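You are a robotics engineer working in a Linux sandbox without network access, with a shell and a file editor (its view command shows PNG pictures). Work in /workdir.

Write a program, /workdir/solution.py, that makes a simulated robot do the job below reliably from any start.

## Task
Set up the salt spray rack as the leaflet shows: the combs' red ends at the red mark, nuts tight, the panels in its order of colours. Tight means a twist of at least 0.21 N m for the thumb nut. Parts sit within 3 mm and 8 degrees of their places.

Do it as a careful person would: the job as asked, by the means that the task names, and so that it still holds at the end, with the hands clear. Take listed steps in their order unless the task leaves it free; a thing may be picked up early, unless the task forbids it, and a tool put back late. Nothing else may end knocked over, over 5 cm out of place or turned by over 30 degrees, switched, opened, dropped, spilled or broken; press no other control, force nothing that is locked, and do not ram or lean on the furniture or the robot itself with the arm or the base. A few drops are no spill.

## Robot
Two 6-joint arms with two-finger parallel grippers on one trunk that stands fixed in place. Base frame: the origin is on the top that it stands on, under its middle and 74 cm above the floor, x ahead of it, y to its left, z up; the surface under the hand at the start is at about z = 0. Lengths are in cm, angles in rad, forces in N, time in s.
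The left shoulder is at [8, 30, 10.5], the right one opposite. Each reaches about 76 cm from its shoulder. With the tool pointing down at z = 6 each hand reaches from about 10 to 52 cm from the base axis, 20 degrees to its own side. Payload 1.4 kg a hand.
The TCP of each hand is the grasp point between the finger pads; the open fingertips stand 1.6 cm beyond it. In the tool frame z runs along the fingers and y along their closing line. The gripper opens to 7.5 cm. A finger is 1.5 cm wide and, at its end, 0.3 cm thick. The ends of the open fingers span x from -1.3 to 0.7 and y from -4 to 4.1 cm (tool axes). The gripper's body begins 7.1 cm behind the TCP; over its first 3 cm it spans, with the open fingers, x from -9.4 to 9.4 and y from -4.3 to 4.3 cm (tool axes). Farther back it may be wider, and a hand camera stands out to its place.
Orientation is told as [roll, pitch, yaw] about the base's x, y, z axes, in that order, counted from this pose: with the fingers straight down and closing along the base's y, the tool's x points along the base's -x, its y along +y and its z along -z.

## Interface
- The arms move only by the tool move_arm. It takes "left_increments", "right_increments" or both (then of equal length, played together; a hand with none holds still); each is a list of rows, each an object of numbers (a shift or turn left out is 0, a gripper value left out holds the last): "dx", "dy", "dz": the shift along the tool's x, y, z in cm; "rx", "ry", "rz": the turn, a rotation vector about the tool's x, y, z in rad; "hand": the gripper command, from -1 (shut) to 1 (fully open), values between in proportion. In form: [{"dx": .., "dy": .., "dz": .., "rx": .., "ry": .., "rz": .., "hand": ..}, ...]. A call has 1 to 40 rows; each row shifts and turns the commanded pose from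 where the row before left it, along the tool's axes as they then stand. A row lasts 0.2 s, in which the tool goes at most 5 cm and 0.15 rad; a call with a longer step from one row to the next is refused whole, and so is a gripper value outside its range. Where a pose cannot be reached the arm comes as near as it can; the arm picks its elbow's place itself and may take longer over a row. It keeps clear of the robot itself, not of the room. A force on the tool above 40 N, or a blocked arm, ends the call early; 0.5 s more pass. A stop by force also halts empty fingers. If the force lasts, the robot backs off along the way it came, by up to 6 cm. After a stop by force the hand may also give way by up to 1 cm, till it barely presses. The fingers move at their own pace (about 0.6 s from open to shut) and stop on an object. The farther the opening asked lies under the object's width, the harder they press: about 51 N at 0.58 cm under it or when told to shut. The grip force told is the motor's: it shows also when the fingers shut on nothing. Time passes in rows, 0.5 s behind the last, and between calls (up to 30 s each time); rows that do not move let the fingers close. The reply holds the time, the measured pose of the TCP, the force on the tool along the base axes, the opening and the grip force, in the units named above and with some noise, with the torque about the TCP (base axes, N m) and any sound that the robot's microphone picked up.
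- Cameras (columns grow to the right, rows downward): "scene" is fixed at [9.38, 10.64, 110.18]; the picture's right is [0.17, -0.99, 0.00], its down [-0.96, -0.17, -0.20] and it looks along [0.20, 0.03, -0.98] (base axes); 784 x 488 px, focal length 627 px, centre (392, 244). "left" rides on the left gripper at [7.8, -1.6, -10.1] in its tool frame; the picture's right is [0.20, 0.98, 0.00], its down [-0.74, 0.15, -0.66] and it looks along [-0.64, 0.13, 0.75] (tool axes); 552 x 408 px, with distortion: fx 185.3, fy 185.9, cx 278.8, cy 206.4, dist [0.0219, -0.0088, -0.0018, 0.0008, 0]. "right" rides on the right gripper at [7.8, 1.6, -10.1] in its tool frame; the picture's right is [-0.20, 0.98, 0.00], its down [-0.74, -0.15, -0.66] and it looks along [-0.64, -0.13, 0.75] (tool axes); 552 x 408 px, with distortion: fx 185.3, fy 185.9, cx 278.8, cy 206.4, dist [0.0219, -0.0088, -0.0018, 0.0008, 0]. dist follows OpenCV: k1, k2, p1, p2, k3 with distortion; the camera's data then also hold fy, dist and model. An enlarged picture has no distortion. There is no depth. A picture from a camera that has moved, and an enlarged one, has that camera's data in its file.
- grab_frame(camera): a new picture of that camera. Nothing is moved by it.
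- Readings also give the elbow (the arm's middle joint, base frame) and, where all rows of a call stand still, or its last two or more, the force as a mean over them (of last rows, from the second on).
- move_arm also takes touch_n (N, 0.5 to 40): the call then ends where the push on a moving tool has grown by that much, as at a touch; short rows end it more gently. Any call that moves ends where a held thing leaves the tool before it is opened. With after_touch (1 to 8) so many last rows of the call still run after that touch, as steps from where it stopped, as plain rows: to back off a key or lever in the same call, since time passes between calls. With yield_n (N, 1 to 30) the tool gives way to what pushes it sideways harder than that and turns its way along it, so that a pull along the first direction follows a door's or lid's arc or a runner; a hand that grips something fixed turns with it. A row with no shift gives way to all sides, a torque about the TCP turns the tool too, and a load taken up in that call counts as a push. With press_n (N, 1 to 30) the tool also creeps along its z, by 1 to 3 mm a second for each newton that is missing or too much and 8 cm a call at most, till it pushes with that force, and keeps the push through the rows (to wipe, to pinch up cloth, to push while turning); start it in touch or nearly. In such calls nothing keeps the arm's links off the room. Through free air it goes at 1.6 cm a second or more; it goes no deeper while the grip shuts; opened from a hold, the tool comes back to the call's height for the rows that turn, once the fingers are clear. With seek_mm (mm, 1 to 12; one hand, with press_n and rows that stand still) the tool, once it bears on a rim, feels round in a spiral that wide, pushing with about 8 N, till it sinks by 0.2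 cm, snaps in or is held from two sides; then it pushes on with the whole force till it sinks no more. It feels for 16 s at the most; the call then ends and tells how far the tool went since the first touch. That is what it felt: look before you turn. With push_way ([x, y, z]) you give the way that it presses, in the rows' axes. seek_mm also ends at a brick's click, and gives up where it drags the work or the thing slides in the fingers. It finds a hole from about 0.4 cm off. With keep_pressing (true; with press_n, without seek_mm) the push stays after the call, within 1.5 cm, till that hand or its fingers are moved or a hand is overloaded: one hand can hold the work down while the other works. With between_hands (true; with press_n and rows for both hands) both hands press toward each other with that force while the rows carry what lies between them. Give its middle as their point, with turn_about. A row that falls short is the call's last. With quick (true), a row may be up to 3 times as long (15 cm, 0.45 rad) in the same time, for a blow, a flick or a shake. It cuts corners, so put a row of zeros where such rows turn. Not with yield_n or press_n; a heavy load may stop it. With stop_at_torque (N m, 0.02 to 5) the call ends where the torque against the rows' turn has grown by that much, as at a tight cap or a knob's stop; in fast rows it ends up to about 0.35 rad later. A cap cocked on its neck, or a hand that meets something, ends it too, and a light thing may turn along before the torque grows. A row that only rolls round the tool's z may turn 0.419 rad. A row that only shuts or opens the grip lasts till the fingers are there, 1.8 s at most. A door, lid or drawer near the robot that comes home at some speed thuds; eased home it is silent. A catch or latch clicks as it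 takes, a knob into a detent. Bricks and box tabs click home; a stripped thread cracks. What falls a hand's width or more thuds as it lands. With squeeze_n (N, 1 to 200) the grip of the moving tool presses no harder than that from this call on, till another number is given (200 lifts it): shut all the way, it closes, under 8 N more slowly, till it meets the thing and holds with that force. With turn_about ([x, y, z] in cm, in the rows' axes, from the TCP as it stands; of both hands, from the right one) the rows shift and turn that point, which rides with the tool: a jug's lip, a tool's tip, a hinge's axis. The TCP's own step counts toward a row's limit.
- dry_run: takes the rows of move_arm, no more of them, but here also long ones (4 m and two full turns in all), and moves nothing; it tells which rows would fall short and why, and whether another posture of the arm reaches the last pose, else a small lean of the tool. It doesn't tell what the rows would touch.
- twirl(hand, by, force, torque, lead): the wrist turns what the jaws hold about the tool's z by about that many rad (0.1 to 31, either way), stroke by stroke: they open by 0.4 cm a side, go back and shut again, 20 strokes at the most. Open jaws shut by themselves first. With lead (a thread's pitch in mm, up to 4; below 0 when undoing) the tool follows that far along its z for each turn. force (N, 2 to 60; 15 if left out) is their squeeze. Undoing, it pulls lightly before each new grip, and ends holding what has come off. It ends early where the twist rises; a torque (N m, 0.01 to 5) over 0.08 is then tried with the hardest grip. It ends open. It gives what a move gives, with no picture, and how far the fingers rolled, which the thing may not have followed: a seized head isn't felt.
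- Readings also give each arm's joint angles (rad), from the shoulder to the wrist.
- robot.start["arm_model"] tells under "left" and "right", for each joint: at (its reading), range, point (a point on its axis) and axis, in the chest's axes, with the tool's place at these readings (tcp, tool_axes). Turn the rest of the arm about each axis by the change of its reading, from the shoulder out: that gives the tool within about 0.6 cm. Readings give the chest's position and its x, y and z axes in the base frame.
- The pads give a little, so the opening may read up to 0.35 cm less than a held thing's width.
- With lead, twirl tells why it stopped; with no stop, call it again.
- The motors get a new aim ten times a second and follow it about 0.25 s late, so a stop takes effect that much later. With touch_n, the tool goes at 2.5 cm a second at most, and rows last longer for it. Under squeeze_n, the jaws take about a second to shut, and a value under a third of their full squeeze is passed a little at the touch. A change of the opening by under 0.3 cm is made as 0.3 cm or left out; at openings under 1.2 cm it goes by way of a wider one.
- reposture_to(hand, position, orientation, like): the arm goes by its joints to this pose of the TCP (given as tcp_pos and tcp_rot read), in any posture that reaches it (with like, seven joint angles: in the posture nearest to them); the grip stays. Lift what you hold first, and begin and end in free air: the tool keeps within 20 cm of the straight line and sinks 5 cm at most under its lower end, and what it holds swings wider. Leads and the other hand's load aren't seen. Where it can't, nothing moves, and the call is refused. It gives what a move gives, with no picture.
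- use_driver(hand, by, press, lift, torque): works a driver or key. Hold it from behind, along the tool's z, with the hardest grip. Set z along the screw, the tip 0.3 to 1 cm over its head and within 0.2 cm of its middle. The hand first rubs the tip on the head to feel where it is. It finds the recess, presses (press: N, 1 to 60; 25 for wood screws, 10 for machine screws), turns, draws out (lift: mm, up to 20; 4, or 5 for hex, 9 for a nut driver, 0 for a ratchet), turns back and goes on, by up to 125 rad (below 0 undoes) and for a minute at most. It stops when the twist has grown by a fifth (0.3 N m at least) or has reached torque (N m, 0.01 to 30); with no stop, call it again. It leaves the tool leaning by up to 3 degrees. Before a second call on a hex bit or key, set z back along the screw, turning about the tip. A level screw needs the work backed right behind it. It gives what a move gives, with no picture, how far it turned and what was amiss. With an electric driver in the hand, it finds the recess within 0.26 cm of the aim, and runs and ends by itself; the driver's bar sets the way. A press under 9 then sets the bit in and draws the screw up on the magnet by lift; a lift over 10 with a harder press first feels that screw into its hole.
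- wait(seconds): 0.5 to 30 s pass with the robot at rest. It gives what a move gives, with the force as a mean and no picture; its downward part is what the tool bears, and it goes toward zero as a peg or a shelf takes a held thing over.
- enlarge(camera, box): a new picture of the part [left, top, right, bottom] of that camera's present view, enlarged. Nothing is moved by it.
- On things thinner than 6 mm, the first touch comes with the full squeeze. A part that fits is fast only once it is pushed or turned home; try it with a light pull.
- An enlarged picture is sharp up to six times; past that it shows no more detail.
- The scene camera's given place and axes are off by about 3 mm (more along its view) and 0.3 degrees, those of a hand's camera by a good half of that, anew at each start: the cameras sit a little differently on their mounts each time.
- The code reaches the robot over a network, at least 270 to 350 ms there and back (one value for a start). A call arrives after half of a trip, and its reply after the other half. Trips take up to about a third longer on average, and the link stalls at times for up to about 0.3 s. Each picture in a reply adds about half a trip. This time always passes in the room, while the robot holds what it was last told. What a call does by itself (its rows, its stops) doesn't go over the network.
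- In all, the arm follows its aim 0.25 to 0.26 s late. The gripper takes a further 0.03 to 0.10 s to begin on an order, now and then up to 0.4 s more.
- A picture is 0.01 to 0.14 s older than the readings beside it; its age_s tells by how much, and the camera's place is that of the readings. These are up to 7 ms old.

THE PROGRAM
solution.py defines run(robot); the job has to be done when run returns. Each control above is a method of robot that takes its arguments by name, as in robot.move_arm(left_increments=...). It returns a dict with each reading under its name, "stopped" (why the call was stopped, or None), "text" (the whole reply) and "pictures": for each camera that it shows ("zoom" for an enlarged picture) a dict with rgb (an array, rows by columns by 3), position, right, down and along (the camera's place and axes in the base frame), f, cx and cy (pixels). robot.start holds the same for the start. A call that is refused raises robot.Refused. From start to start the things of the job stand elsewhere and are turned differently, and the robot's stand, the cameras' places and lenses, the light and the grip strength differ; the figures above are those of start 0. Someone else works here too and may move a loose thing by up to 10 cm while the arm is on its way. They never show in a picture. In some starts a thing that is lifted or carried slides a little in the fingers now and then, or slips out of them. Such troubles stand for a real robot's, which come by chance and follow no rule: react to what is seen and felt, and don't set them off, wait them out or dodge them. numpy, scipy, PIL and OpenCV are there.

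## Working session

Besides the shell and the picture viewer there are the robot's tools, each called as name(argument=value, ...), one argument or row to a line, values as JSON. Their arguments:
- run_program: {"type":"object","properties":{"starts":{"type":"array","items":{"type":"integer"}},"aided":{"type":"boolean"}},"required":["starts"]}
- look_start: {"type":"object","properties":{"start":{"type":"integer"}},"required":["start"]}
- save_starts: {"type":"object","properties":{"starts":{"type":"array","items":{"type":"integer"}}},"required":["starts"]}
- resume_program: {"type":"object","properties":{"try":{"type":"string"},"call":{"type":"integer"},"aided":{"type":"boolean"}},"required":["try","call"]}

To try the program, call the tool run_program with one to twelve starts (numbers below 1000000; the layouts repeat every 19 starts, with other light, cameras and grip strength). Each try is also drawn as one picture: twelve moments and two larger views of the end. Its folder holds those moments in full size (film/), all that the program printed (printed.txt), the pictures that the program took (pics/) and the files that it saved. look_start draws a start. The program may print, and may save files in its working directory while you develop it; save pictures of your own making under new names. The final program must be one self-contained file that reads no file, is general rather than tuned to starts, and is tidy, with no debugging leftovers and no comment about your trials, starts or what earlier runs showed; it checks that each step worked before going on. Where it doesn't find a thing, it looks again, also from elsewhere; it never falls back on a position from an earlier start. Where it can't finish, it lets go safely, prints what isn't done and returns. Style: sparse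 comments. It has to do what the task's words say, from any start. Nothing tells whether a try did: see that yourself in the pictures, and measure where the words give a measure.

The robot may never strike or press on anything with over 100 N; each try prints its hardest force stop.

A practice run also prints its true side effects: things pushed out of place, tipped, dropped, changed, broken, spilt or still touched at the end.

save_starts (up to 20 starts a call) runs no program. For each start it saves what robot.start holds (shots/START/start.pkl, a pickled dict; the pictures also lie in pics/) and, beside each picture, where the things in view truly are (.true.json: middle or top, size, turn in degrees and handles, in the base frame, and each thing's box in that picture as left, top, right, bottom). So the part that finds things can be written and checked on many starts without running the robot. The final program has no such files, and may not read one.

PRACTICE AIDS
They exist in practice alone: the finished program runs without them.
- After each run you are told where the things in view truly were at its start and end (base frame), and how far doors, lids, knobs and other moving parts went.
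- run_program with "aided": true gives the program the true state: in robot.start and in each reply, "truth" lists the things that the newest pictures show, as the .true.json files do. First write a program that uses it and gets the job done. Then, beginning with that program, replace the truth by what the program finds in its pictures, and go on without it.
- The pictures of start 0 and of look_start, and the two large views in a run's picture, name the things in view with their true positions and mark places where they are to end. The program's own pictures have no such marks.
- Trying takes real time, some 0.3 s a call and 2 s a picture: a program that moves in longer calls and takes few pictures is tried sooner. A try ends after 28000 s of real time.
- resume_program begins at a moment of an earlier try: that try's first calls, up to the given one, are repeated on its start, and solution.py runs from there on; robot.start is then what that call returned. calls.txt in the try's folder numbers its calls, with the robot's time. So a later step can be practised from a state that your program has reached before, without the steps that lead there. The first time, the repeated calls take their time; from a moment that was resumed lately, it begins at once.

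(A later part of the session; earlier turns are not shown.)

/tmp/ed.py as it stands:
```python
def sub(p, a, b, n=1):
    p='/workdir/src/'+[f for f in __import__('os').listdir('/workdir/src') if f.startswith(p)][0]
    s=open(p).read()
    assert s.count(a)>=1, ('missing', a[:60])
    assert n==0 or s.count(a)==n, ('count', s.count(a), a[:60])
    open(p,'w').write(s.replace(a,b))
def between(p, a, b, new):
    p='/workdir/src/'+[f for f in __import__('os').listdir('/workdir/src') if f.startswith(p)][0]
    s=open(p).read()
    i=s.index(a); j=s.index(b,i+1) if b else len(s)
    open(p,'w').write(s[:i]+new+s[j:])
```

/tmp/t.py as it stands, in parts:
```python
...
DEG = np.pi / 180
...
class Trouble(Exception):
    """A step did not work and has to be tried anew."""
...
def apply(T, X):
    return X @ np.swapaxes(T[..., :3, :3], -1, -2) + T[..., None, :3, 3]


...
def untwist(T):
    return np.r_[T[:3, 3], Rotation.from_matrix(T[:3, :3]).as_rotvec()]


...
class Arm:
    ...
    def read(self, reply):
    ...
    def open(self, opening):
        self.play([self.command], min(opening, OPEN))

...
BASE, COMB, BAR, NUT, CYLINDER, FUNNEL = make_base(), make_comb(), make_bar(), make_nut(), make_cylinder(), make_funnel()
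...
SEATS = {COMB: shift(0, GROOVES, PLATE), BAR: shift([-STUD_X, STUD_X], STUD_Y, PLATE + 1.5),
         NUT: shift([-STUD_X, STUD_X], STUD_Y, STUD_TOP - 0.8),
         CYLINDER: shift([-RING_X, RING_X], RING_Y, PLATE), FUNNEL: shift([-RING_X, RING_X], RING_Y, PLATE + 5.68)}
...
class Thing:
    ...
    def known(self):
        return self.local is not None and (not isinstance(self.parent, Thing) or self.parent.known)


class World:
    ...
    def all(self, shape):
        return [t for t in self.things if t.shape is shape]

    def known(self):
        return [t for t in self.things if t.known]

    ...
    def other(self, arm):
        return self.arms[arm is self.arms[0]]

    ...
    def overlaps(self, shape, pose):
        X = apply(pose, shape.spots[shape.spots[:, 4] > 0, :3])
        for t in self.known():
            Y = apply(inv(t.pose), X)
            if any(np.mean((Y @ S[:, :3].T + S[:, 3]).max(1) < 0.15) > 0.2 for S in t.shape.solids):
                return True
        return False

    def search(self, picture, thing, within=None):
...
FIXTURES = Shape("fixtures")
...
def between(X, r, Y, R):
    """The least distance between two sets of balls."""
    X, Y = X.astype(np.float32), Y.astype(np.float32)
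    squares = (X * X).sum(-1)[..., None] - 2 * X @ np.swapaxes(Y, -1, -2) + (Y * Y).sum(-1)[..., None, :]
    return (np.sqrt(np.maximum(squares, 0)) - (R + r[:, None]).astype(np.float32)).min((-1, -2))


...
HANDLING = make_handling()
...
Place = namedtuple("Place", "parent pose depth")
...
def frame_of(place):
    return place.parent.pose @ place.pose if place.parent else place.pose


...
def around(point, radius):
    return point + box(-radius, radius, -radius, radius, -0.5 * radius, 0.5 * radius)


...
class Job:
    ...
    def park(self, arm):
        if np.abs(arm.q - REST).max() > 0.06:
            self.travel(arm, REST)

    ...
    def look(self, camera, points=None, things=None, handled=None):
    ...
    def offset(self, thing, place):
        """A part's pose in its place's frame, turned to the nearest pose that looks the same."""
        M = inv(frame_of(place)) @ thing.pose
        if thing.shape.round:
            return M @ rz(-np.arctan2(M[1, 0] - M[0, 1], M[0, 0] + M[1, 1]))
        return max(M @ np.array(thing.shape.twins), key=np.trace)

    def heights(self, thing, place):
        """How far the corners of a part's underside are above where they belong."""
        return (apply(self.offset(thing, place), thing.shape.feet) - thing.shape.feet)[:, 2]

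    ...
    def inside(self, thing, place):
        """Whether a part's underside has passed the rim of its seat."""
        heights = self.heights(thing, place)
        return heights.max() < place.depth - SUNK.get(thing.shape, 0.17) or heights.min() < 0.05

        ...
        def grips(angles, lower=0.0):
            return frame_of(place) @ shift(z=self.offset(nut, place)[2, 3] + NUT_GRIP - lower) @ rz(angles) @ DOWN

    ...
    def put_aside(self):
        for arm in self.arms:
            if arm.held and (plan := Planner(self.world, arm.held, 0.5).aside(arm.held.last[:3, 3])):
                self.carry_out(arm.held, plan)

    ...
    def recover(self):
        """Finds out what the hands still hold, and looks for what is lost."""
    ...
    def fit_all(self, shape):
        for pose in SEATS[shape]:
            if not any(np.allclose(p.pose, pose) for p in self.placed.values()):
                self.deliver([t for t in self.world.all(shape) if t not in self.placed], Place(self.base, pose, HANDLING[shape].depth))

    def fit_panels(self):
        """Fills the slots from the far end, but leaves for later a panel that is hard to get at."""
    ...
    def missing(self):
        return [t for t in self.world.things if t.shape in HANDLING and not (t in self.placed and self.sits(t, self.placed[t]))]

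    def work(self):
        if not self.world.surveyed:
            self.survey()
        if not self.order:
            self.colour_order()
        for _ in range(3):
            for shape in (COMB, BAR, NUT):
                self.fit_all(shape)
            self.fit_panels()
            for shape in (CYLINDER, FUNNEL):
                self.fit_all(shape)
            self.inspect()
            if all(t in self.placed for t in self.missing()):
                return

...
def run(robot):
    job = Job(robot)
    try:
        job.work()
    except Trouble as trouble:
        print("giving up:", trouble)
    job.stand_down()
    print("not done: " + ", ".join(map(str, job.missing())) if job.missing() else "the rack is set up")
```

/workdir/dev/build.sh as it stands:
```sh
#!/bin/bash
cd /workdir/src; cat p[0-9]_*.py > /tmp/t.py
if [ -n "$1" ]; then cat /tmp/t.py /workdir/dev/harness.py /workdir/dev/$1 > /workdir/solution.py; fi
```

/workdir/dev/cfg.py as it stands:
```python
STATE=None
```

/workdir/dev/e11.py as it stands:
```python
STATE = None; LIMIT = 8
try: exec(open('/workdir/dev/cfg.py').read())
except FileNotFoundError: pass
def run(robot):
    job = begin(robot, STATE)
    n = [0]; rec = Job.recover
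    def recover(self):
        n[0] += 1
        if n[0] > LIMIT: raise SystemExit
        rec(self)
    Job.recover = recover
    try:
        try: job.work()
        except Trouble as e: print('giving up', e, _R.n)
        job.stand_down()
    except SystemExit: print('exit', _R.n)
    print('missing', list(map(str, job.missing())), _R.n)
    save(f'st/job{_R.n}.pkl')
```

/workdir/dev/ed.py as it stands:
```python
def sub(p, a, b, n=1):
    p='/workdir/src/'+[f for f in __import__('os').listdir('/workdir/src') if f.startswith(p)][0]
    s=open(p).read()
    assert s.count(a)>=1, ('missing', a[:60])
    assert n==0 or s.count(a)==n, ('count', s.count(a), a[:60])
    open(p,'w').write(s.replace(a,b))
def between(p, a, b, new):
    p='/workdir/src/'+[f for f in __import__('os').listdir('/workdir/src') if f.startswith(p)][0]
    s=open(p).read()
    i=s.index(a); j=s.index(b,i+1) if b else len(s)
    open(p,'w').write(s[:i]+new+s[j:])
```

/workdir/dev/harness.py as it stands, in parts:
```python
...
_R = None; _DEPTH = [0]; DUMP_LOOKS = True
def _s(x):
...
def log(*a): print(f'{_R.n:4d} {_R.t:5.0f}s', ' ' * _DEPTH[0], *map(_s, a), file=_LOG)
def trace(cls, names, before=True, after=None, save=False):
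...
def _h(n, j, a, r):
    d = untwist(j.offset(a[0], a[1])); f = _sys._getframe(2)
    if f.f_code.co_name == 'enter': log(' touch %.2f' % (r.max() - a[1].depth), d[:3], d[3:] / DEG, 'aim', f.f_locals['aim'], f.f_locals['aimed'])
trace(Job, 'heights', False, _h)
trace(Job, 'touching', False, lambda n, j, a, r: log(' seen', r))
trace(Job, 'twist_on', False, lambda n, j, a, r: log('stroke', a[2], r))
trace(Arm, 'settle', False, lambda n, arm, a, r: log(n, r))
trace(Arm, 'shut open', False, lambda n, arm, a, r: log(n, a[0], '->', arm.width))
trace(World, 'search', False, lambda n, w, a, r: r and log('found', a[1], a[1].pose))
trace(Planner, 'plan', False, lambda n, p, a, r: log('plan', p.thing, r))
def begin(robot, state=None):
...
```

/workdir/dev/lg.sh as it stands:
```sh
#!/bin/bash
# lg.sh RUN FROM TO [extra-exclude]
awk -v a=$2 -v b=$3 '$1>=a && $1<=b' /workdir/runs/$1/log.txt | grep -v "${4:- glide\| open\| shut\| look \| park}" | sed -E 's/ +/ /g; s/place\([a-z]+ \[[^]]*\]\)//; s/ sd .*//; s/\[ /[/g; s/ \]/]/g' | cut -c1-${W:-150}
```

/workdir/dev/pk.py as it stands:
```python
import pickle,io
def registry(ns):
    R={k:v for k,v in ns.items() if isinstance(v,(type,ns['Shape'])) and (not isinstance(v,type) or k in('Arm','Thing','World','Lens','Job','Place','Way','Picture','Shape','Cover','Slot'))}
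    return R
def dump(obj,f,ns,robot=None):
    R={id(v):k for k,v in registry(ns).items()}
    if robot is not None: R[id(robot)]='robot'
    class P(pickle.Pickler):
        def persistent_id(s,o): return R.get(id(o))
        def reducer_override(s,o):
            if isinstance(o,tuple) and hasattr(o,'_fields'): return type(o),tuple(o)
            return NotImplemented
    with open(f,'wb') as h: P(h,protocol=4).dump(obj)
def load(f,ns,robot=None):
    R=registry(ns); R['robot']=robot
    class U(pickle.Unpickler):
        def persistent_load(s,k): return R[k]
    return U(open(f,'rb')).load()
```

```bash
cd /workdir/dev; W=170 ./lg.sh 034_start20 1425 1456 'xxxx' | head -50; echo; W=170 ./lg.sh 034_start35 1115 1140 'xxxx' | head -40; W=170 ./lg.sh 034_start22 38 56 'xxxx' | head -30;  W=170 ./lg.sh 024_start13 350 370 'xxxx' | head -30
```

```text
1426 2147s travel right [23.36 -29.85 25.03] [-0. -29. 9. -8. 0. 0.]
1426 2147s grasp blue panel15 way(0.9 left f100 t1 o2.2)
1427 2148s open 2.20 -> 2.24
1429 2155s travel left [27.45 49.68 15.31] [71. -4. 28. -25. -39. 92.]
1430 2155s look left {base1:True block2:True comb7:True comb8:True nut10:True red panel14:True blue panel15:True silver panel17:True black panel18:True gold panel19:True}
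1431 2155s look left zoom {blue panel15:True}
1433 2160s glide left [30.89 48.51 11.09] [63. -3. 37. -42. -38. 104.]
1434 2160s look left zoom {blue panel15:True}
1436 2163s glide left [31.69 48.36 9.97] [60. -2. 39. -47. -38. 107.]
1439 2167s settle 0.75
1440 2168s shut 200 -> 0.13
1442 2172s STOPPED move_arm stopped in row 8 (left hand): the held thing left the tool; the commanded pose is now the measured one
1442 2172s glide TROUBLE the left arm was stopped: stopped in row 8 (left hand): the held thing left the tool; the commanded pose is now the measured one
1442 2172s pick TROUBLE the left arm was stopped: stopped in row 8 (left hand): the held thing left the tool; the commanded pose is now the measured one
1442 2172s recover
1444 2173s look left {base1:True block2:True comb7:True comb8:True nut10:True red panel14:True silver panel17:True gold panel19:True}
1445 2173s found blue panel15 [5.95 -19.81 0.1]
1445 2173s look scene {leaflet0:True base1:True block2:True funnel3:True funnel4:True cylinder5:True cylinder6:True comb7:True comb8:True nut9:True nut10:True bar11:True 
1445 2173s look_at [5.95 -19.81 0.1] 10
1445 2173s park left
1448 2183s travel left [23.2 29.91 24.76] [-0. -29. 8. -8. 0. -0.]
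1449 2184s open 7.50 -> 7.50
1451 2188s travel right [11.88 -14.64 15.06] [53. -39. 36. -12. -3. -82.]
1452 2188s look right {leaflet0:True base1:True funnel3:True funnel4:True comb7:True comb8:True nut9:True bar11:True stand13:True blue panel15:True green panel16:True bla
1453 2188s look right zoom {funnel3:True funnel4:True stand13:True blue panel15:True}
1453 2188s plan blue panel15 None
1453 2188s plan blue panel15 None
1453 2188s recover
1453 2188s plan blue panel15 None
1453 2188s plan blue panel15 None
1453 2188s recover
1453 2188s plan blue panel15 None
1453 2188s plan blue panel15 None
1453 2188s recover
1453 2188s plan blue panel15 None
1453 2188s plan blue panel15 None
1453 2188s recover
1453 2188s plan blue panel15 None
1453 2188s plan blue panel15 None

1115 1581s look left zoom {base1:True comb7:True comb8:True nut9:True bar12:True}
1115 1581s = watch True [0.03 0.04 -0.6] [-0.21 0.38 -0.]
1115 1581s plan green panel17 [0.31 way(0.1 left f19 t0 o2.2) [[0. 0. 0.]]]
1115 1581s deliver* [green panel17] 
1115 1581s plan green panel17 [0.30 way(0.1 left f42 t1 o2.2) [[0. 0. 0.]]]
1115 1581s pick* green panel17 way(0.1 left f42 t1 o2.2)
1115 1581s park right
1115 1581s grasp green panel17 way(0.1 left f42 t1 o2.2)
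1116 1583s open 2.20 -> 2.21
1119 1589s travel left [32.2 32.26 16.73] [3. -1. 5. -14. 2. -1.]
1120 1589s look left {leaflet0:True block2:True gold panel14:True black panel15:True silver panel16:True green panel17:True blue panel18:True red panel19:True}
1121 1589s look left zoom {green panel17:True}
1123 1594s glide left [32.99 32.39 11.33] [3. -1. 17. -27. 2. -1.]
1124 1594s look left zoom {green panel17:True}
1126 1596s glide left [33.4 32.43 9.92] [3. 1. 19. -30. 2. -1.]
1126 1596s settle 0.72
1127 1598s shut 200 -> 0.14
1129 1602s STOPPED move_arm stopped in row 10 (left hand): the held thing left the tool; the commanded pose is now the measured one
1129 1602s glide TROUBLE the left arm was stopped: stopped in row 10 (left hand): the held thing left the tool; the commanded pose is now the measured one
1129 1602s pick TROUBLE the left arm was stopped: stopped in row 10 (left hand): the held thing left the tool; the commanded pose is now the measured one
1129 1602s recover
1131 1603s look left {leaflet0:True block2:True gold panel14:True black panel15:True silver panel16:True blue panel18:True red panel19:True}
1132 1603s found green panel17 [5.86 30.47 0.1]
1132 1603s look scene {leaflet0:True base1:True block2:True funnel3:True cylinder5:True comb7:True comb8:True nut9:True bar12:True stand13:True gold panel14:True black pa
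1132 1603s look_at [5.86 30.47 0.1] 10
1132 1603s park left
1135 1609s travel left [23.81 30.1 24.12] [-0. -29. 9. -8. -0. 0.]
1136 1610s open 7.50 -> 7.48
1138 1616s travel right [15.87 15.99 21.86] [75. 20. -27. -31. 8. 18.]
1139 1616s look right {block2:True gold panel14:True black panel15:True silver panel16:True green panel17:True blue panel18:True red panel19:True}
1140 1616s look right zoom {green panel17:True}
1140 1616s plan green panel17 None
1140 1616s recover
1140 1616s plan green panel17 None
1140 1616s recover
1140 1616s plan green panel17 None
1140 1616s recover
1140 1616s plan green panel17 None
1140 1616s recover
1140 1616s plan green panel17 None
 38 63s look left zoom {comb8:True}
 40 68s glide left [41.95 30.29 4.22] [-7. 17. 13. -34. -1. -92.]
 41 68s look left zoom {comb8:True}
 43 71s glide left [42.03 30.33 2.72] [-7. 19. 14. -37. -1. -92.]
 43 71s settle 0.71
 44 72s shut 200 -> 1.15
 46 76s STOPPED move_arm stopped in row 8 (left hand): the held thing left the tool; the commanded pose is now the measured one
 46 76s glide TROUBLE the left arm was stopped: stopped in row 8 (left hand): the held thing left the tool; the commanded pose is now the measured one
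 46 76s pick TROUBLE the left arm was stopped: stopped in row 8 (left hand): the held thing left the tool; the commanded pose is now the measured one
 46 76s recover
 48 77s look left {leaflet0:True base1:True}
 49 77s found comb8 [41.8 30.15 -0.]
 49 77s look scene {leaflet0:True base1:True block2:True funnel3:True funnel4:True cylinder5:True cylinder6:True comb7:True nut9:True nut10:True bar11:True bar12:True sta
 49 77s look_at [41.8 30.15 -0.] 10
 49 77s park right
 50 81s open 7.50 -> 7.48
 53 89s travel left [33.11 32.1 14.9] [18. -24. 31. -42. -14. 24.]
 54 89s look left {leaflet0:True comb8:True red panel14:True blue panel15:True green panel16:True silver panel17:True black panel18:True gold panel19:True}
 55 89s look left zoom {leaflet0:True base1:True comb8:True}
 55 89s plan comb7 [2.14 way(0.3 right f68 t0 o3.2) [[0. 0. 0.]]]
 55 89s plan comb8 [1.16 way(0.1 left f63 t0 o3.2) [[0. 0. 0.]]]
 55 89s pick* comb8 way(0.1 left f63 t0 o3.2)
 55 89s park right
 55 89s grasp comb8 way(0.1 left f63 t0 o3.2)
 56 92s open 3.20 -> 3.16
 350 704s settle 0.61
 351 706s shut 12 -> 2.65
 355 722s open 3.80 -> 3.82
 358 735s look right zoom {base1:True comb7:True comb8:True nut9:True bar12:True}
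 358 735s = watch True [0.07 0.06 -0.73] [-0. -1.28 -0.]
 360 739s settle 0.19
 361 740s shut 12 -> 2.69
 363 754s STOPPED move_arm stopped in row 17 (right hand): the held thing left the tool; the commanded pose is now the measured one
```

```bash
cd /workdir/dev; export OMP_NUM_THREADS=1 OPENBLAS_NUM_THREADS=1; cat > /tmp/a.py <<'E'
from ed import *
sub('p4','''        for t in self.known():
            Y = apply(inv(t.pose), X)
            if any(np.mean((Y @ S[:, :3].T + S[:, 3]).max(1) < 0.15) > 0.2 for S in t.shape.solids):
                return True
        return False
''','''        others = [(FIXTURES, X)] + [(t.shape, apply(inv(t.pose), X)) for t in self.known()]
        return any(np.mean((Y @ S[:, :3].T + S[:, 3]).max(1) < 0.15) > 0.2 for other, Y in others for S in other.solids)
''')
between('p7','    def work(self):',None,'''    def persist(self, step):
        for _ in range(3):
            try:
                return step()
            except Trouble as trouble:
                print("trying anew:", trouble)
                self.recover()

    def work(self):
        if not self.world.surveyed:
            self.persist(self.survey)
        if not self.order:
            self.persist(self.colour_order)
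        if not self.order:
            raise Trouble("the order of the panels is not known")
        for _ in range(3):
            for shape in (COMB, BAR, NUT):
                self.fit_all(shape)
            self.fit_panels()
            for shape in (CYLINDER, FUNNEL):
                self.fit_all(shape)
            self.persist(self.inspect)
            if all(t in self.placed for t in self.missing()):
                return

    def stand_down(self):
        self.put_aside()
        for arm in self.arms:
            self.park(arm)


def run(robot):
    job = Job(robot)
    try:
        job.work()
    except (Trouble, robot.Refused, np.linalg.LinAlgError) as trouble:
        print("giving up:", trouble)
    job.persist(job.stand_down)
    print("not done: " + ", ".join(map(str, job.missing())) if job.missing() else "the rack is set up")
''')
s=open('harness.py').read()
s=s.replace('''    d = untwist(j.offset(a[0], a[1])); f = _sys._getframe(2)
    if f.f_code.co_name == 'enter': log(' touch %.2f' % (r.max() - a[1].depth), d[:3], d[3:] / DEG, 'aim', f.f_locals['aim'], f.f_locals['aimed'])
trace(Job, 'heights', False, _h)''','''    d = untwist(j.offset(a[0], a[1])); f = _sys._getframe(2)
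    if f.f_code.co_name == 'enter' and 'if self.inside(' in _SRC[f.f_lineno - 1]: log(' touch %.2f' % (j.heights(a[0], a[1]).max() - a[1].depth), d[:3], d[3:] / DEG, 'aim', f.f_locals['aim'], f.f_locals['aimed'])
_SRC = open('/workdir/dev/src_copy.txt').read().split('\\n')
trace(Job, 'inside', False, _h)
trace(Arm, 'wiggle')
trace(World, 'search_home', False, lambda n, w, a, r: r and log('found at home', a[1], a[1].pose))
trace(World, 'forget')''')
open('harness.py','w').write(s)
s=open('e11.py').read()
s=s.replace("        job.stand_down()\n","        job.persist(job.stand_down)\n")
open('e11.py','w').write(s)
E
python /tmp/a.py; sed -i 's#^if \[ -n#cp /tmp/t.py /workdir/dev/src_copy.txt\nif [ -n#' build.sh; cat build.sh
cat > e28.py <<'E'
exec(open('/workdir/dev/cfg.py').read())
def run(robot):
    job = begin(robot, STATE)
    dl = Job.deliver
    def deliver(self, *a):
        if _R.n > STOP: raise SystemExit
        dl(self, *a)
    Job.deliver = deliver
    try: job.work()
    except SystemExit: print('exit', _R.n)
E
ls ../runs/037_start36/st | grep job | sort -V | head -5; echo "STATE='/workdir/runs/037_start36/st/job42.pkl'; STOP=330" > cfg.py; ./build.sh e28.py
```

```text
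#!/bin/bash
cd /workdir/src; cat p[0-9]_*.py > /tmp/t.py
cp /tmp/t.py /workdir/dev/src_copy.txt
if [ -n "$1" ]; then cat /tmp/t.py /workdir/dev/harness.py /workdir/dev/$1 > /workdir/solution.py; fi
job0.pkl
job27.pkl
job42.pkl
job188.pkl
job219.pkl
```

resume_program(
  try="037_start36",
  call=42,
)

```text
start 36: the program ran to its end; ended at 515 s after 406 calls; force stops 0; side effects: none; picture: runs/041_start36/film.png
truly, at the start (base frame, cm): rack base middle [25.5, 25.4, 2.5], turned -82.0 degrees; slotted comb middle [45.9, 47.4, 1.6], turned -100.0 degrees; clamp bar middle [48.3, 13.5, 0.5], turned -3.0 degrees; slotted comb middle [44.2, 5.6, 1.6], turned -92.0 degrees; clamp bar middle [7.1, -9.7, 0.5], turned 123.0 degrees; silver test panel middle [17.4, 54.0, 5.6], turned -88.0 degrees; red test panel middle [17.0, 66.0, 5.6], turned -88.0 degrees; gold test panel middle [17.7, 46.0, 5.6], turned -88.0 degrees; blue test panel middle [17.1, 62.0, 5.6], turned -88.0 degrees; black test panel middle [17.6, 50.3, 5.6], turned -88.0 degrees; green test panel middle [17.3, 58.0, 5.6], turned -88.0 degrees; fog cylinder middle [35.4, 0.6, 5.0], turned 0.0 degrees; fog funnel middle [27.2, 0.0, 3.9], turned 68.0 degrees; fog cylinder middle [46.1, -23.8, 5.0], turned -55.0 degrees; fog funnel middle [27.4, -19.0, 3.9], turned 102.0 degrees; thumb nut middle [16.1, -1.1, 0.8], turned -160.0 degrees
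truly, at the end (base frame, cm): rack base middle [25.5, 25.4, 2.5], turned -82.0 degrees; slotted comb middle [45.9, 47.4, 1.6], turned -100.0 degrees; clamp bar middle [48.3, 13.5, 0.5], turned -3.0 degrees; slotted comb middle [24.0, 25.3, 3.0], turned -82.0 degrees; clamp bar middle [7.1, -9.7, 0.5], turned 123.0 degrees; silver test panel middle [17.4, 54.0, 5.6], turned -88.0 degrees; red test panel middle [17.0, 66.0, 5.6], turned -88.0 degrees; gold test panel middle [17.7, 46.0, 5.6], turned -88.0 degrees; blue test panel middle [17.1, 62.0, 5.6], turned -88.0 degrees; black test panel middle [17.6, 50.3, 5.6], turned -88.0 degrees; green test panel middle [17.3, 58.0, 5.6], turned -88.0 degrees; fog cylinder middle [35.4, 0.6, 5.0], turned 0.0 degrees; fog funnel middle [27.2, 0.0, 3.9], turned 68.0 degrees; fog cylinder middle [46.1, -23.8, 5.0], turned -55.0 degrees; fog funnel middle [27.4, -19.0, 3.9], turned 102.0 degrees; thumb nut middle [16.1, -1.1, 0.8], turned -160.0 degrees
trying anew: the comb does not go into its place
trying anew: the comb does not go into its place
trying anew: the comb does not go into its place
exit 448
```

```bash
cd /workdir/dev; W=150 ./lg.sh 041_start36 40 235 'look\|park' | head -120
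```

```text
 42 63s deliver* [comb7 comb8] 
 42 63s plan comb7 [1.02 way(0.0 left f61 t0 o0.0) [[0. 0. 0.]]]
 42 63s insert* comb7  [0. 0. 0.]
 42 63s bring left comb7  [0. 0. 0.]
 44 69s travel left [24.26 25.91 8.54] [-19. -18. 37. -23. -7. -63.]
 47 69s = watch True [-0.1 0.08 4.59] [0.14 0.35 0.07]
 49 74s glide left [24.07 25.76 4.91] [-20. -16. 44. -32. -8. -63.]
 49 74s enter left comb7  .
 51 74s = watch True [-0.11 0.32 0.93] [6.25 0.83 0.19]
 57 83s settle 0.76
 59 83s = watch True [0.24 0.28 0.98] [2.15 -1.08 0.17]
 62 89s settle 0.52
 64 90s wiggle 0.03
 65 92s touch -0.04 [-0.09 0.03 0.37] [-0.23 0.36 0.11] aim [0. 0.] [0.01 0.01]
 67 92s = watch True [0.06 0.05 0.41] [-0.23 0.26 -0.05]
 67 92s seen [-0.02 0.05]
 74 103s settle 0.77
 76 104s wiggle 0.03
 77 106s touch 0.06 [-0.07 -0.04 0.38] [-0.33 0.67 -0.01] aim [0.03 -0.03] [0.01 -0.04]
 79 106s = watch True [0.08 -0.02 0.42] [-0.46 0.47 -0.08]
 79 106s seen [0.01 -0.03]
 84 114s settle 0.89
 86 116s wiggle 0.03
 87 118s touch 0.02 [-0.07 0.01 0.37] [-0.2 0.55 -0.18] aim [-0. -0.04] [0.02 -0.02]
 89 118s = watch True [0.07 0.04 0.4] [-0.32 0.39 -0.24]
 89 118s seen [-0.01 0.03]
 93 124s settle 0.84
 95 126s wiggle 0.03
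 96 128s touch 0.07 [-0.13 -0.02 0.36] [-0.18 0.81 0.13] aim [-0.02 -0.02] [-0.07 -0.03]
 98 128s = watch True [0. 0.01 0.41] [-0.33 0.56 0.14]
 98 128s seen [-0.07 0.01]
 102 131s = watch True [0.1 0.23 0.78] [1.73 -0.39 0.15]
 107 139s settle 0.73
 109 141s wiggle 0.03
 110 143s touch 0.06 [-0.08 0.01 0.36] [0.07 0.78 0.21] aim [0.01 -0.03] [0.05 -0.03]
 112 143s = watch True [0.05 0.07 0.4] [0.14 0.58 0.2]
 112 143s seen [-0.03 0.06]
 119 153s settle 0.91
 121 155s touch -0.22 [0.16 0.18 0.25] [-0.15 0.1 -0.5] aim [0.1 0.07] [0.1 0.04]
 121 155s push_home left comb7  .
 122 156s glide left [24.41 25.53 4.25] [-17. -9. 41. -30. -11. -66.]
 124 156s = watch True [0.28 0.28 0.27] [-0.04 -0.47 -0.2]
 125 160s glide left [24.4 25.46 4.27] [-18. -9. 41. -30. -11. -66.]
 127 160s = watch True [0.28 0.28 0.27] [0.05 -0.39 -0.24]
 129 160s = watch True [0.28 0.28 0.27] [0.04 -0.38 -0.22]
 129 160s seen [0.11 0.27]
 129 160s draw_out left comb7  0.50
 131 164s glide left [24.42 25.48 4.88] [-18. -10. 40. -28. -11. -66.]
 133 164s = watch True [0.34 0.4 0.81] [0.03 -0.48 -0.07]
 137 170s settle 0.59
 139 170s = watch True [0.28 -0. 1.01] [0.88 -0.87 -0.13]
 144 178s settle 0.85
 146 180s wiggle 0.03
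 147 182s touch 0.05 [-0.04 -0.15 0.37] [-1.21 0.65 -0.11] aim [0.05 -0.14] [0.05 -0.13]
 149 182s = watch True [0.08 -0.09 0.41] [-1.18 0.45 -0.11]
 149 182s seen [0.01 -0.1]
 151 185s enter TROUBLE the comb does not go into its place
 151 185s draw_out left comb7  1.20
 153 187s glide left [24.18 25.62 5.6] [-18. -12. 40. -27. -11. -66.]
 153 187s insert TROUBLE the comb does not go into its place
 153 187s recover
 154 188s plan comb7 [1.36 way(0.0 left f61 t0 o0.0) [[0. 0. 0.]]]
 154 188s insert* comb7  [0. 0. 0.]
 154 188s bring left comb7  [0. 0. 0.]
 156 191s travel left [24.14 25.67 8.34] [-18. -12. 33. -19. -11. -66.]
 159 191s = watch True [0.18 -0.24 4.49] [-6.15 -1.51 -0.3]
 161 196s glide left [24.15 25.57 4.81] [-21. -15. 44. -32. -7. -62.]
 161 196s enter left comb7  .
 163 196s = watch True [0.07 -0.1 0.86] [-0.33 0.37 0.37]
 165 201s settle 0.73
 167 201s = watch True [0.26 0.59 0.98] [7.12 0.01 0.02]
 171 207s settle 0.70
 173 207s = watch True [0.27 0.23 0.95] [1.91 -0.91 -0.07]
 175 211s settle 0.75
 177 213s wiggle 0.03
 178 215s touch 0.00 [-0.08 0.02 0.38] [-0.42 0.44 -0.33] aim [0. 0.] [-0.04 -0.01]
 180 215s = watch True [0.01 0.06 0.4] [-0.41 0.37 -0.26]
 180 215s seen [-0.07 0.06]
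 184 221s settle 0.69
 186 223s wiggle 0.03
 187 225s touch 0.07 [-0.1 -0.07 0.36] [-0.52 0.76 0.05] aim [0.02 -0.07] [-0.01 -0.05]
 189 225s = watch True [-0. -0.01 0.41] [-0.46 0.5 0.08]
 189 225s seen [-0.08 -0.01]
 195 234s settle 0.70
 197 236s wiggle 0.03
 198 238s touch 0.01 [-0.1 0.01 0.36] [-0.23 0.56 0.09] aim [0.03 -0.06] [-0.01 -0.05]
 200 238s = watch True [0.01 0.08 0.4] [-0.13 0.41 0.06]
 200 238s seen [-0.07 0.08]
 203 242s settle 0.94
 205 244s wiggle 0.03
 206 246s touch 0.01 [-0.04 0.02 0.37] [-0. 0.52 -0.15] aim [0.06 -0.07] [0.12 -0.08]
 208 246s = watch True [0.06 0.06 0.41] [0.08 0.34 -0.24]
 208 246s seen [-0.01 0.06]
 212 249s = watch True [0.31 0.07 0.86] [1.68 -1.12 -0.16]
 215 255s settle 0.73
 217 257s wiggle 0.03
 218 259s touch 0.10 [-0.05 -0.11 0.38] [-0.07 0.84 -0.22] aim [0.11 -0.15] [0.1 -0.13]
 220 259s = watch True [0.09 -0.06 0.42] [-0.03 0.52 -0.21]
 220 259s seen [0.02 -0.06]
 225 266s settle 0.89
 227 268s wiggle 0.03
 228 270s touch 0.01 [-0.17 -0.06 0.36] [-0.65 0.56 0.12] aim [-0.02 -0.07] [-0.07 -0.08]
 230 270s = watch True [-0.03 0.02 0.41] [-0.61 0.38 0.09]
 230 270s seen [-0.1 0.01]
```

```bash
cd /workdir/dev; export OMP_NUM_THREADS=1 OPENBLAS_NUM_THREADS=1; cat lk.py; W=150 ./lg.sh 041_start36 156 180 'park' | head -50; ls ../runs/041_start36/pics | head -12
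```

```text
from viz import *
import pk,json,os
def state(run,n):
    j=pk.load(f'../runs/{run}/st/look{n}.pkl',vars(TT)); j.world.P=j.world.P.astype(float); return j
def data(run,n):
    L=sorted(glob.glob(f'../runs/{run}/pics/*.json')); base=int(open(f'../runs/{run}/calls.txt').readline().split()[0])
    looks=sorted(int(f.split('look')[-1][:-4]) for f in glob.glob(f'../runs/{run}/st/look*.pkl'))
    L=[f for f in L if not f.split('/')[-1].startswith('000')]; L.sort(key=lambda f:int(f.split('/')[-1].split('_')[0]))
    f=L[len(L)-len(looks)+looks.index(n)]; d=json.load(open(f)); d['rgb']=cv2.imread(f[:-4]+'png')[:,:,::-1].copy(); return d
def picture(run,n):
    j=state(run,n); w=j.world; d=data(run,n)
    eye=min(w.cameras.values(),key=lambda c:norm((c.lens.given if c.parent is None else c.parent.tool(c.parent.q)@c.mount)[:3,3]-d['position']))
    p=Picture(d,eye)
    if eye.parent: eye.parent.note(eye.parent.q,p.given@inv(eye.mount))
    w.age(); return j,p
if __name__=='__main__':
    ims=[]; run=sys.argv[1]
    for a in sys.argv[2:]:
        raw=a.endswith('r'); n=int(a.rstrip('rb')); j,p=picture(run,n)
        if not raw and not a.endswith('b'): j.world.review(p)
        im=overlay(j.world,p,552/p.size[0]) if not raw else cv2.resize(p.rgb,None,fx=552/p.size[0],fy=552/p.size[0]); cv2.putText(im,a,(4,16),0,0.6,(255,255,0),2); ims.append(im)
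    tile(ims,2)
 156 191s travel left [24.14 25.67 8.34] [-18. -12. 33. -19. -11. -66.]
 157 191s look left {leaflet0:True base1:True comb7:True nut9:True bar11:True bar12:True}
 158 191s look left zoom {base1:True comb7:True}
 159 191s look left zoom {base1:True comb7:True}
 159 191s = watch True [0.18 -0.24 4.49] [-6.15 -1.51 -0.3]
 161 196s glide left [24.15 25.57 4.81] [-21. -15. 44. -32. -7. -62.]
 161 196s enter left comb7  .
 162 196s look left zoom {base1:True comb7:True}
 163 196s look left zoom {base1:True}
 163 196s = watch True [0.07 -0.1 0.86] [-0.33 0.37 0.37]
 165 201s settle 0.73
 166 201s look left zoom {base1:True comb7:True}
 167 201s look left zoom {base1:True}
 167 201s = watch True [0.26 0.59 0.98] [7.12 0.01 0.02]
 171 207s settle 0.70
 172 207s look left zoom {base1:True comb7:True}
 173 207s look left zoom {base1:True}
 173 207s = watch True [0.27 0.23 0.95] [1.91 -0.91 -0.07]
 175 211s settle 0.75
 177 213s wiggle 0.03
 178 215s touch 0.00 [-0.08 0.02 0.38] [-0.42 0.44 -0.33] aim [0. 0.] [-0.04 -0.01]
 179 215s look left zoom {base1:True comb7:True}
 180 215s look left zoom {base1:True}
 180 215s = watch True [0.01 0.06 0.4] [-0.41 0.37 -0.26]
 180 215s seen [-0.07 0.06]
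052_zoom.json
052_zoom.png
056_left.json
056_left.png
057_zoom.json
057_zoom.png
058_zoom.json
058_zoom.png
062_zoom.json
062_zoom.png
063_zoom.json
063_zoom.png
```

```bash
cd /workdir/dev; export OMP_NUM_THREADS=1 OPENBLAS_NUM_THREADS=1; python lk.py 041_start36 157 157r 179 179r 180 180r; grep -n "" ../runs/041_start36/calls.txt | sed -n 120,126p
```

```text
120:120 153.3 s dry_run
121:121 154.8 s move_arm
122:122 156.5 s move_arm
123:123 156.8 s enlarge
124:124 157.4 s enlarge
125:125 159.5 s move_arm
126:126 159.8 s enlarge
```

View /workdir/view/s.png

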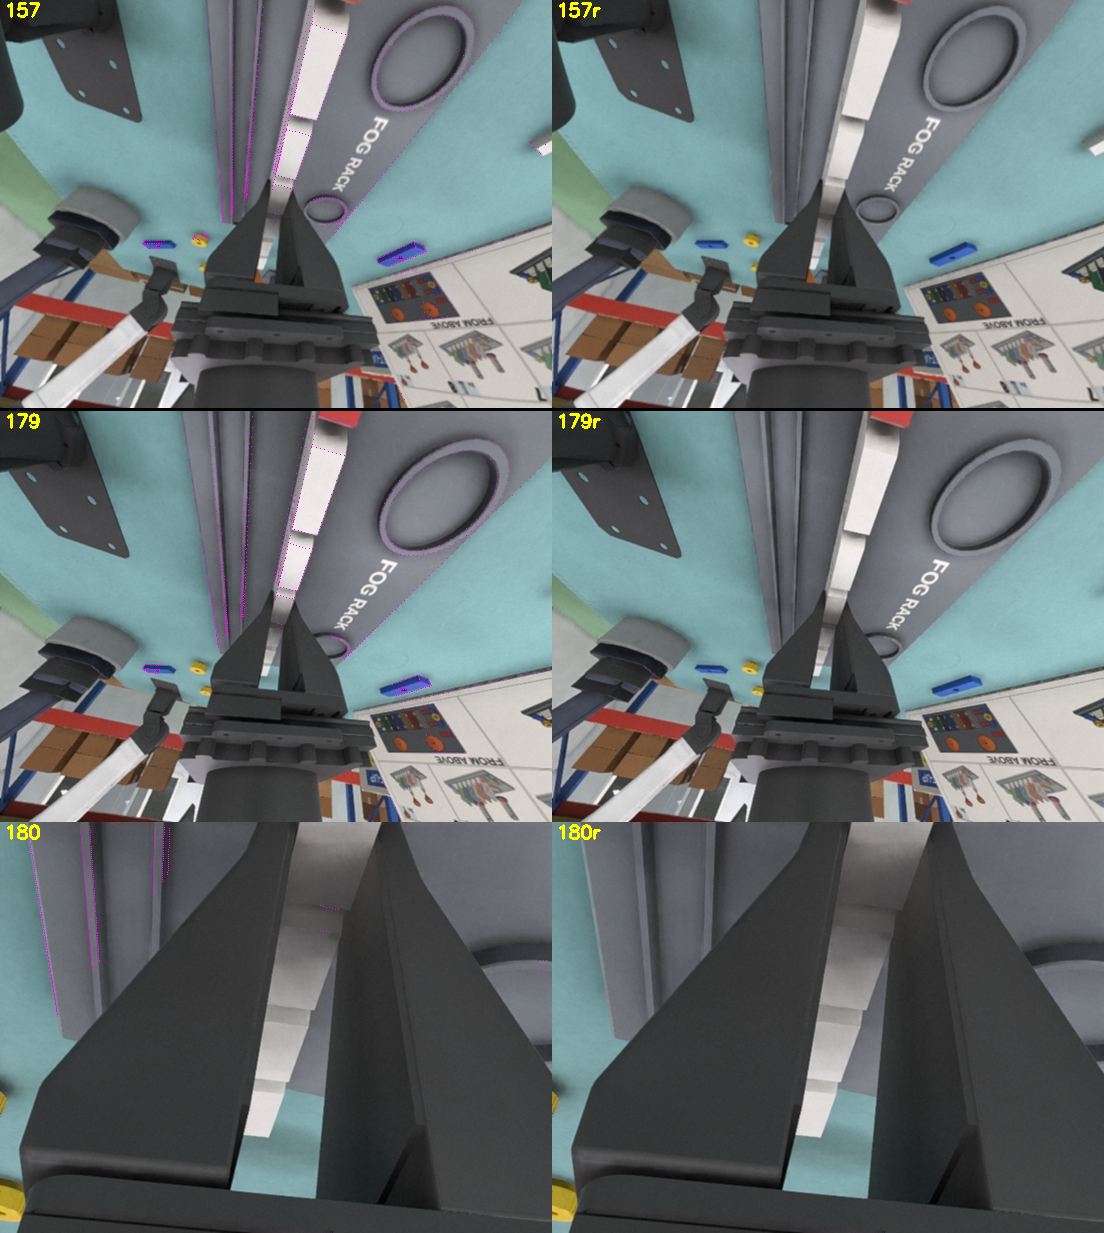

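```bash
cd /workdir/dev; cat > e29.py <<'E'
def run(robot):
    job = begin(robot, '/workdir/runs/041_start36/st/look179.pkl'); w = job.world
    thing = w.things[7]; arm = thing.parent; place = Place(job.base, SEATS[COMB][0], 0.5); scene = w.cameras['scene']
    def show(tag):
        d = untwist(job.offset(thing, place)); print(tag, d[:3], d[3:] / DEG, 'in hand', untwist(inv(HANDLING[COMB].grips[arm.family]) @ inv(thing.local)))
    show('before')
    F = frame_of(place)
    for r in range(2):
        for x in (-12, 12):
            print({_s(k): v for k, v in job.look(scene, around(apply(F, np.array([[x, 0, 1.]]))[0], 6), [job.base, thing], thing).items()}); show(x)
    job.look(scene, around(apply(F, np.array([[0, 0, 1.]]))[0], 17), [job.base, thing], thing); show('whole')
E
./build.sh e29.py
```

```text
(no output)
```

resume_program(
  try="041_start36",
  call=178,
)

```text
start 36: the program ran to its end; ended at 219 s after 5 calls; force stops 0; side effects: fog comb1 is still touched; picture: runs/042_start36/film.png
truly, at the start (base frame, cm): rack base middle [25.5, 25.4, 2.5], turned -82.0 degrees; slotted comb middle [45.9, 47.4, 1.6], turned -100.0 degrees; clamp bar middle [48.3, 13.5, 0.5], turned -3.0 degrees; slotted comb middle [44.2, 5.6, 1.6], turned -92.0 degrees; clamp bar middle [7.1, -9.7, 0.5], turned 123.0 degrees; silver test panel middle [17.4, 54.0, 5.6], turned -88.0 degrees; red test panel middle [17.0, 66.0, 5.6], turned -88.0 degrees; gold test panel middle [17.7, 46.0, 5.6], turned -88.0 degrees; blue test panel middle [17.1, 62.0, 5.6], turned -88.0 degrees; black test panel middle [17.6, 50.3, 5.6], turned -88.0 degrees; green test panel middle [17.3, 58.0, 5.6], turned -88.0 degrees; fog cylinder middle [35.4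, 0.6, 5.0], turned 0.0 degrees; fog funnel middle [27.2, 0.0, 3.9], turned 68.0 degrees; fog cylinder middle [46.1, -23.8, 5.0], turned -55.0 degrees; fog funnel middle [27.4, -19.0, 3.9], turned 102.0 degrees; thumb nut middle [16.1, -1.1, 0.8], turned -160.0 degrees
truly, at the end (base frame, cm): rack base middle [25.5, 25.4, 2.5], turned -82.0 degrees; slotted comb middle [45.9, 47.4, 1.6], turned -100.0 degrees; clamp bar middle [48.3, 13.5, 0.5], turned -3.0 degrees; slotted comb middle [23.9, 25.2, 3.4], turned -82.0 degrees; clamp bar middle [7.1, -9.7, 0.5], turned 123.0 degrees; silver test panel middle [17.4, 54.0, 5.6], turned -88.0 degrees; red test panel middle [17.0, 66.0, 5.6], turned -88.0 degrees; gold test panel middle [17.7, 46.0, 5.6], turned -88.0 degrees; blue test panel middle [17.1, 62.0, 5.6], turned -88.0 degrees; black test panel middle [17.6, 50.3, 5.6], turned -88.0 degrees; green test panel middle [17.3, 58.0, 5.6], turned -88.0 degrees; fog cylinder middle [35.4, 0.6, 5.0], turned 0.0 degrees; fog funnel middle [27.2, 0.0, 3.9], turned 68.0 degrees; fog cylinder middle [46.1, -23.8, 5.0], turned -55.0 degrees; fog funnel middle [27.4, -19.0, 3.9], turned 102.0 degrees; thumb nut middle [16.1, -1.1, 0.8], turned -160.0 degrees
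before [-0.08  0.02  0.38] [-0.42  0.44 -0.33] in hand [-0.05 -0.04  0.14  0.11  0.01 -0.01]
{'base1': True, 'comb7': True}
-12 [0.03 0.01 0.4 ] [-1.51 -0.59  0.73] in hand [ 0.03 -0.09  0.16  0.1   0.03  0.01]
{'base1': True, 'comb7': True}
12 [ 0.07 -0.11  0.35] [-3.66 -0.02 -0.6 ] in hand [ 0.09 -0.1   0.11  0.06  0.02 -0.01]
{'base1': True, 'comb7': True}
-12 [ 0.07 -0.21  0.34] [-5.69 -0.1  -0.24] in hand [ 0.1  -0.11  0.1   0.02  0.02  0.  ]
{'base1': True, 'comb7': True}
12 [ 0.07 -0.23  0.34] [-5.84 -0.09 -0.29] in hand [ 0.1  -0.1   0.1   0.02  0.02  0.  ]
whole [ 0.05 -0.24  0.37] [-6.12 -0.06 -0.27] in hand [ 0.09 -0.1   0.13  0.02  0.02  0.  ]
```

```bash
cd /workdir/dev; export OMP_NUM_THREADS=1 OPENBLAS_NUM_THREADS=1; python lk.py 042_start36 179 179r 180 180r 183 183r
```

```text
(no output)
```

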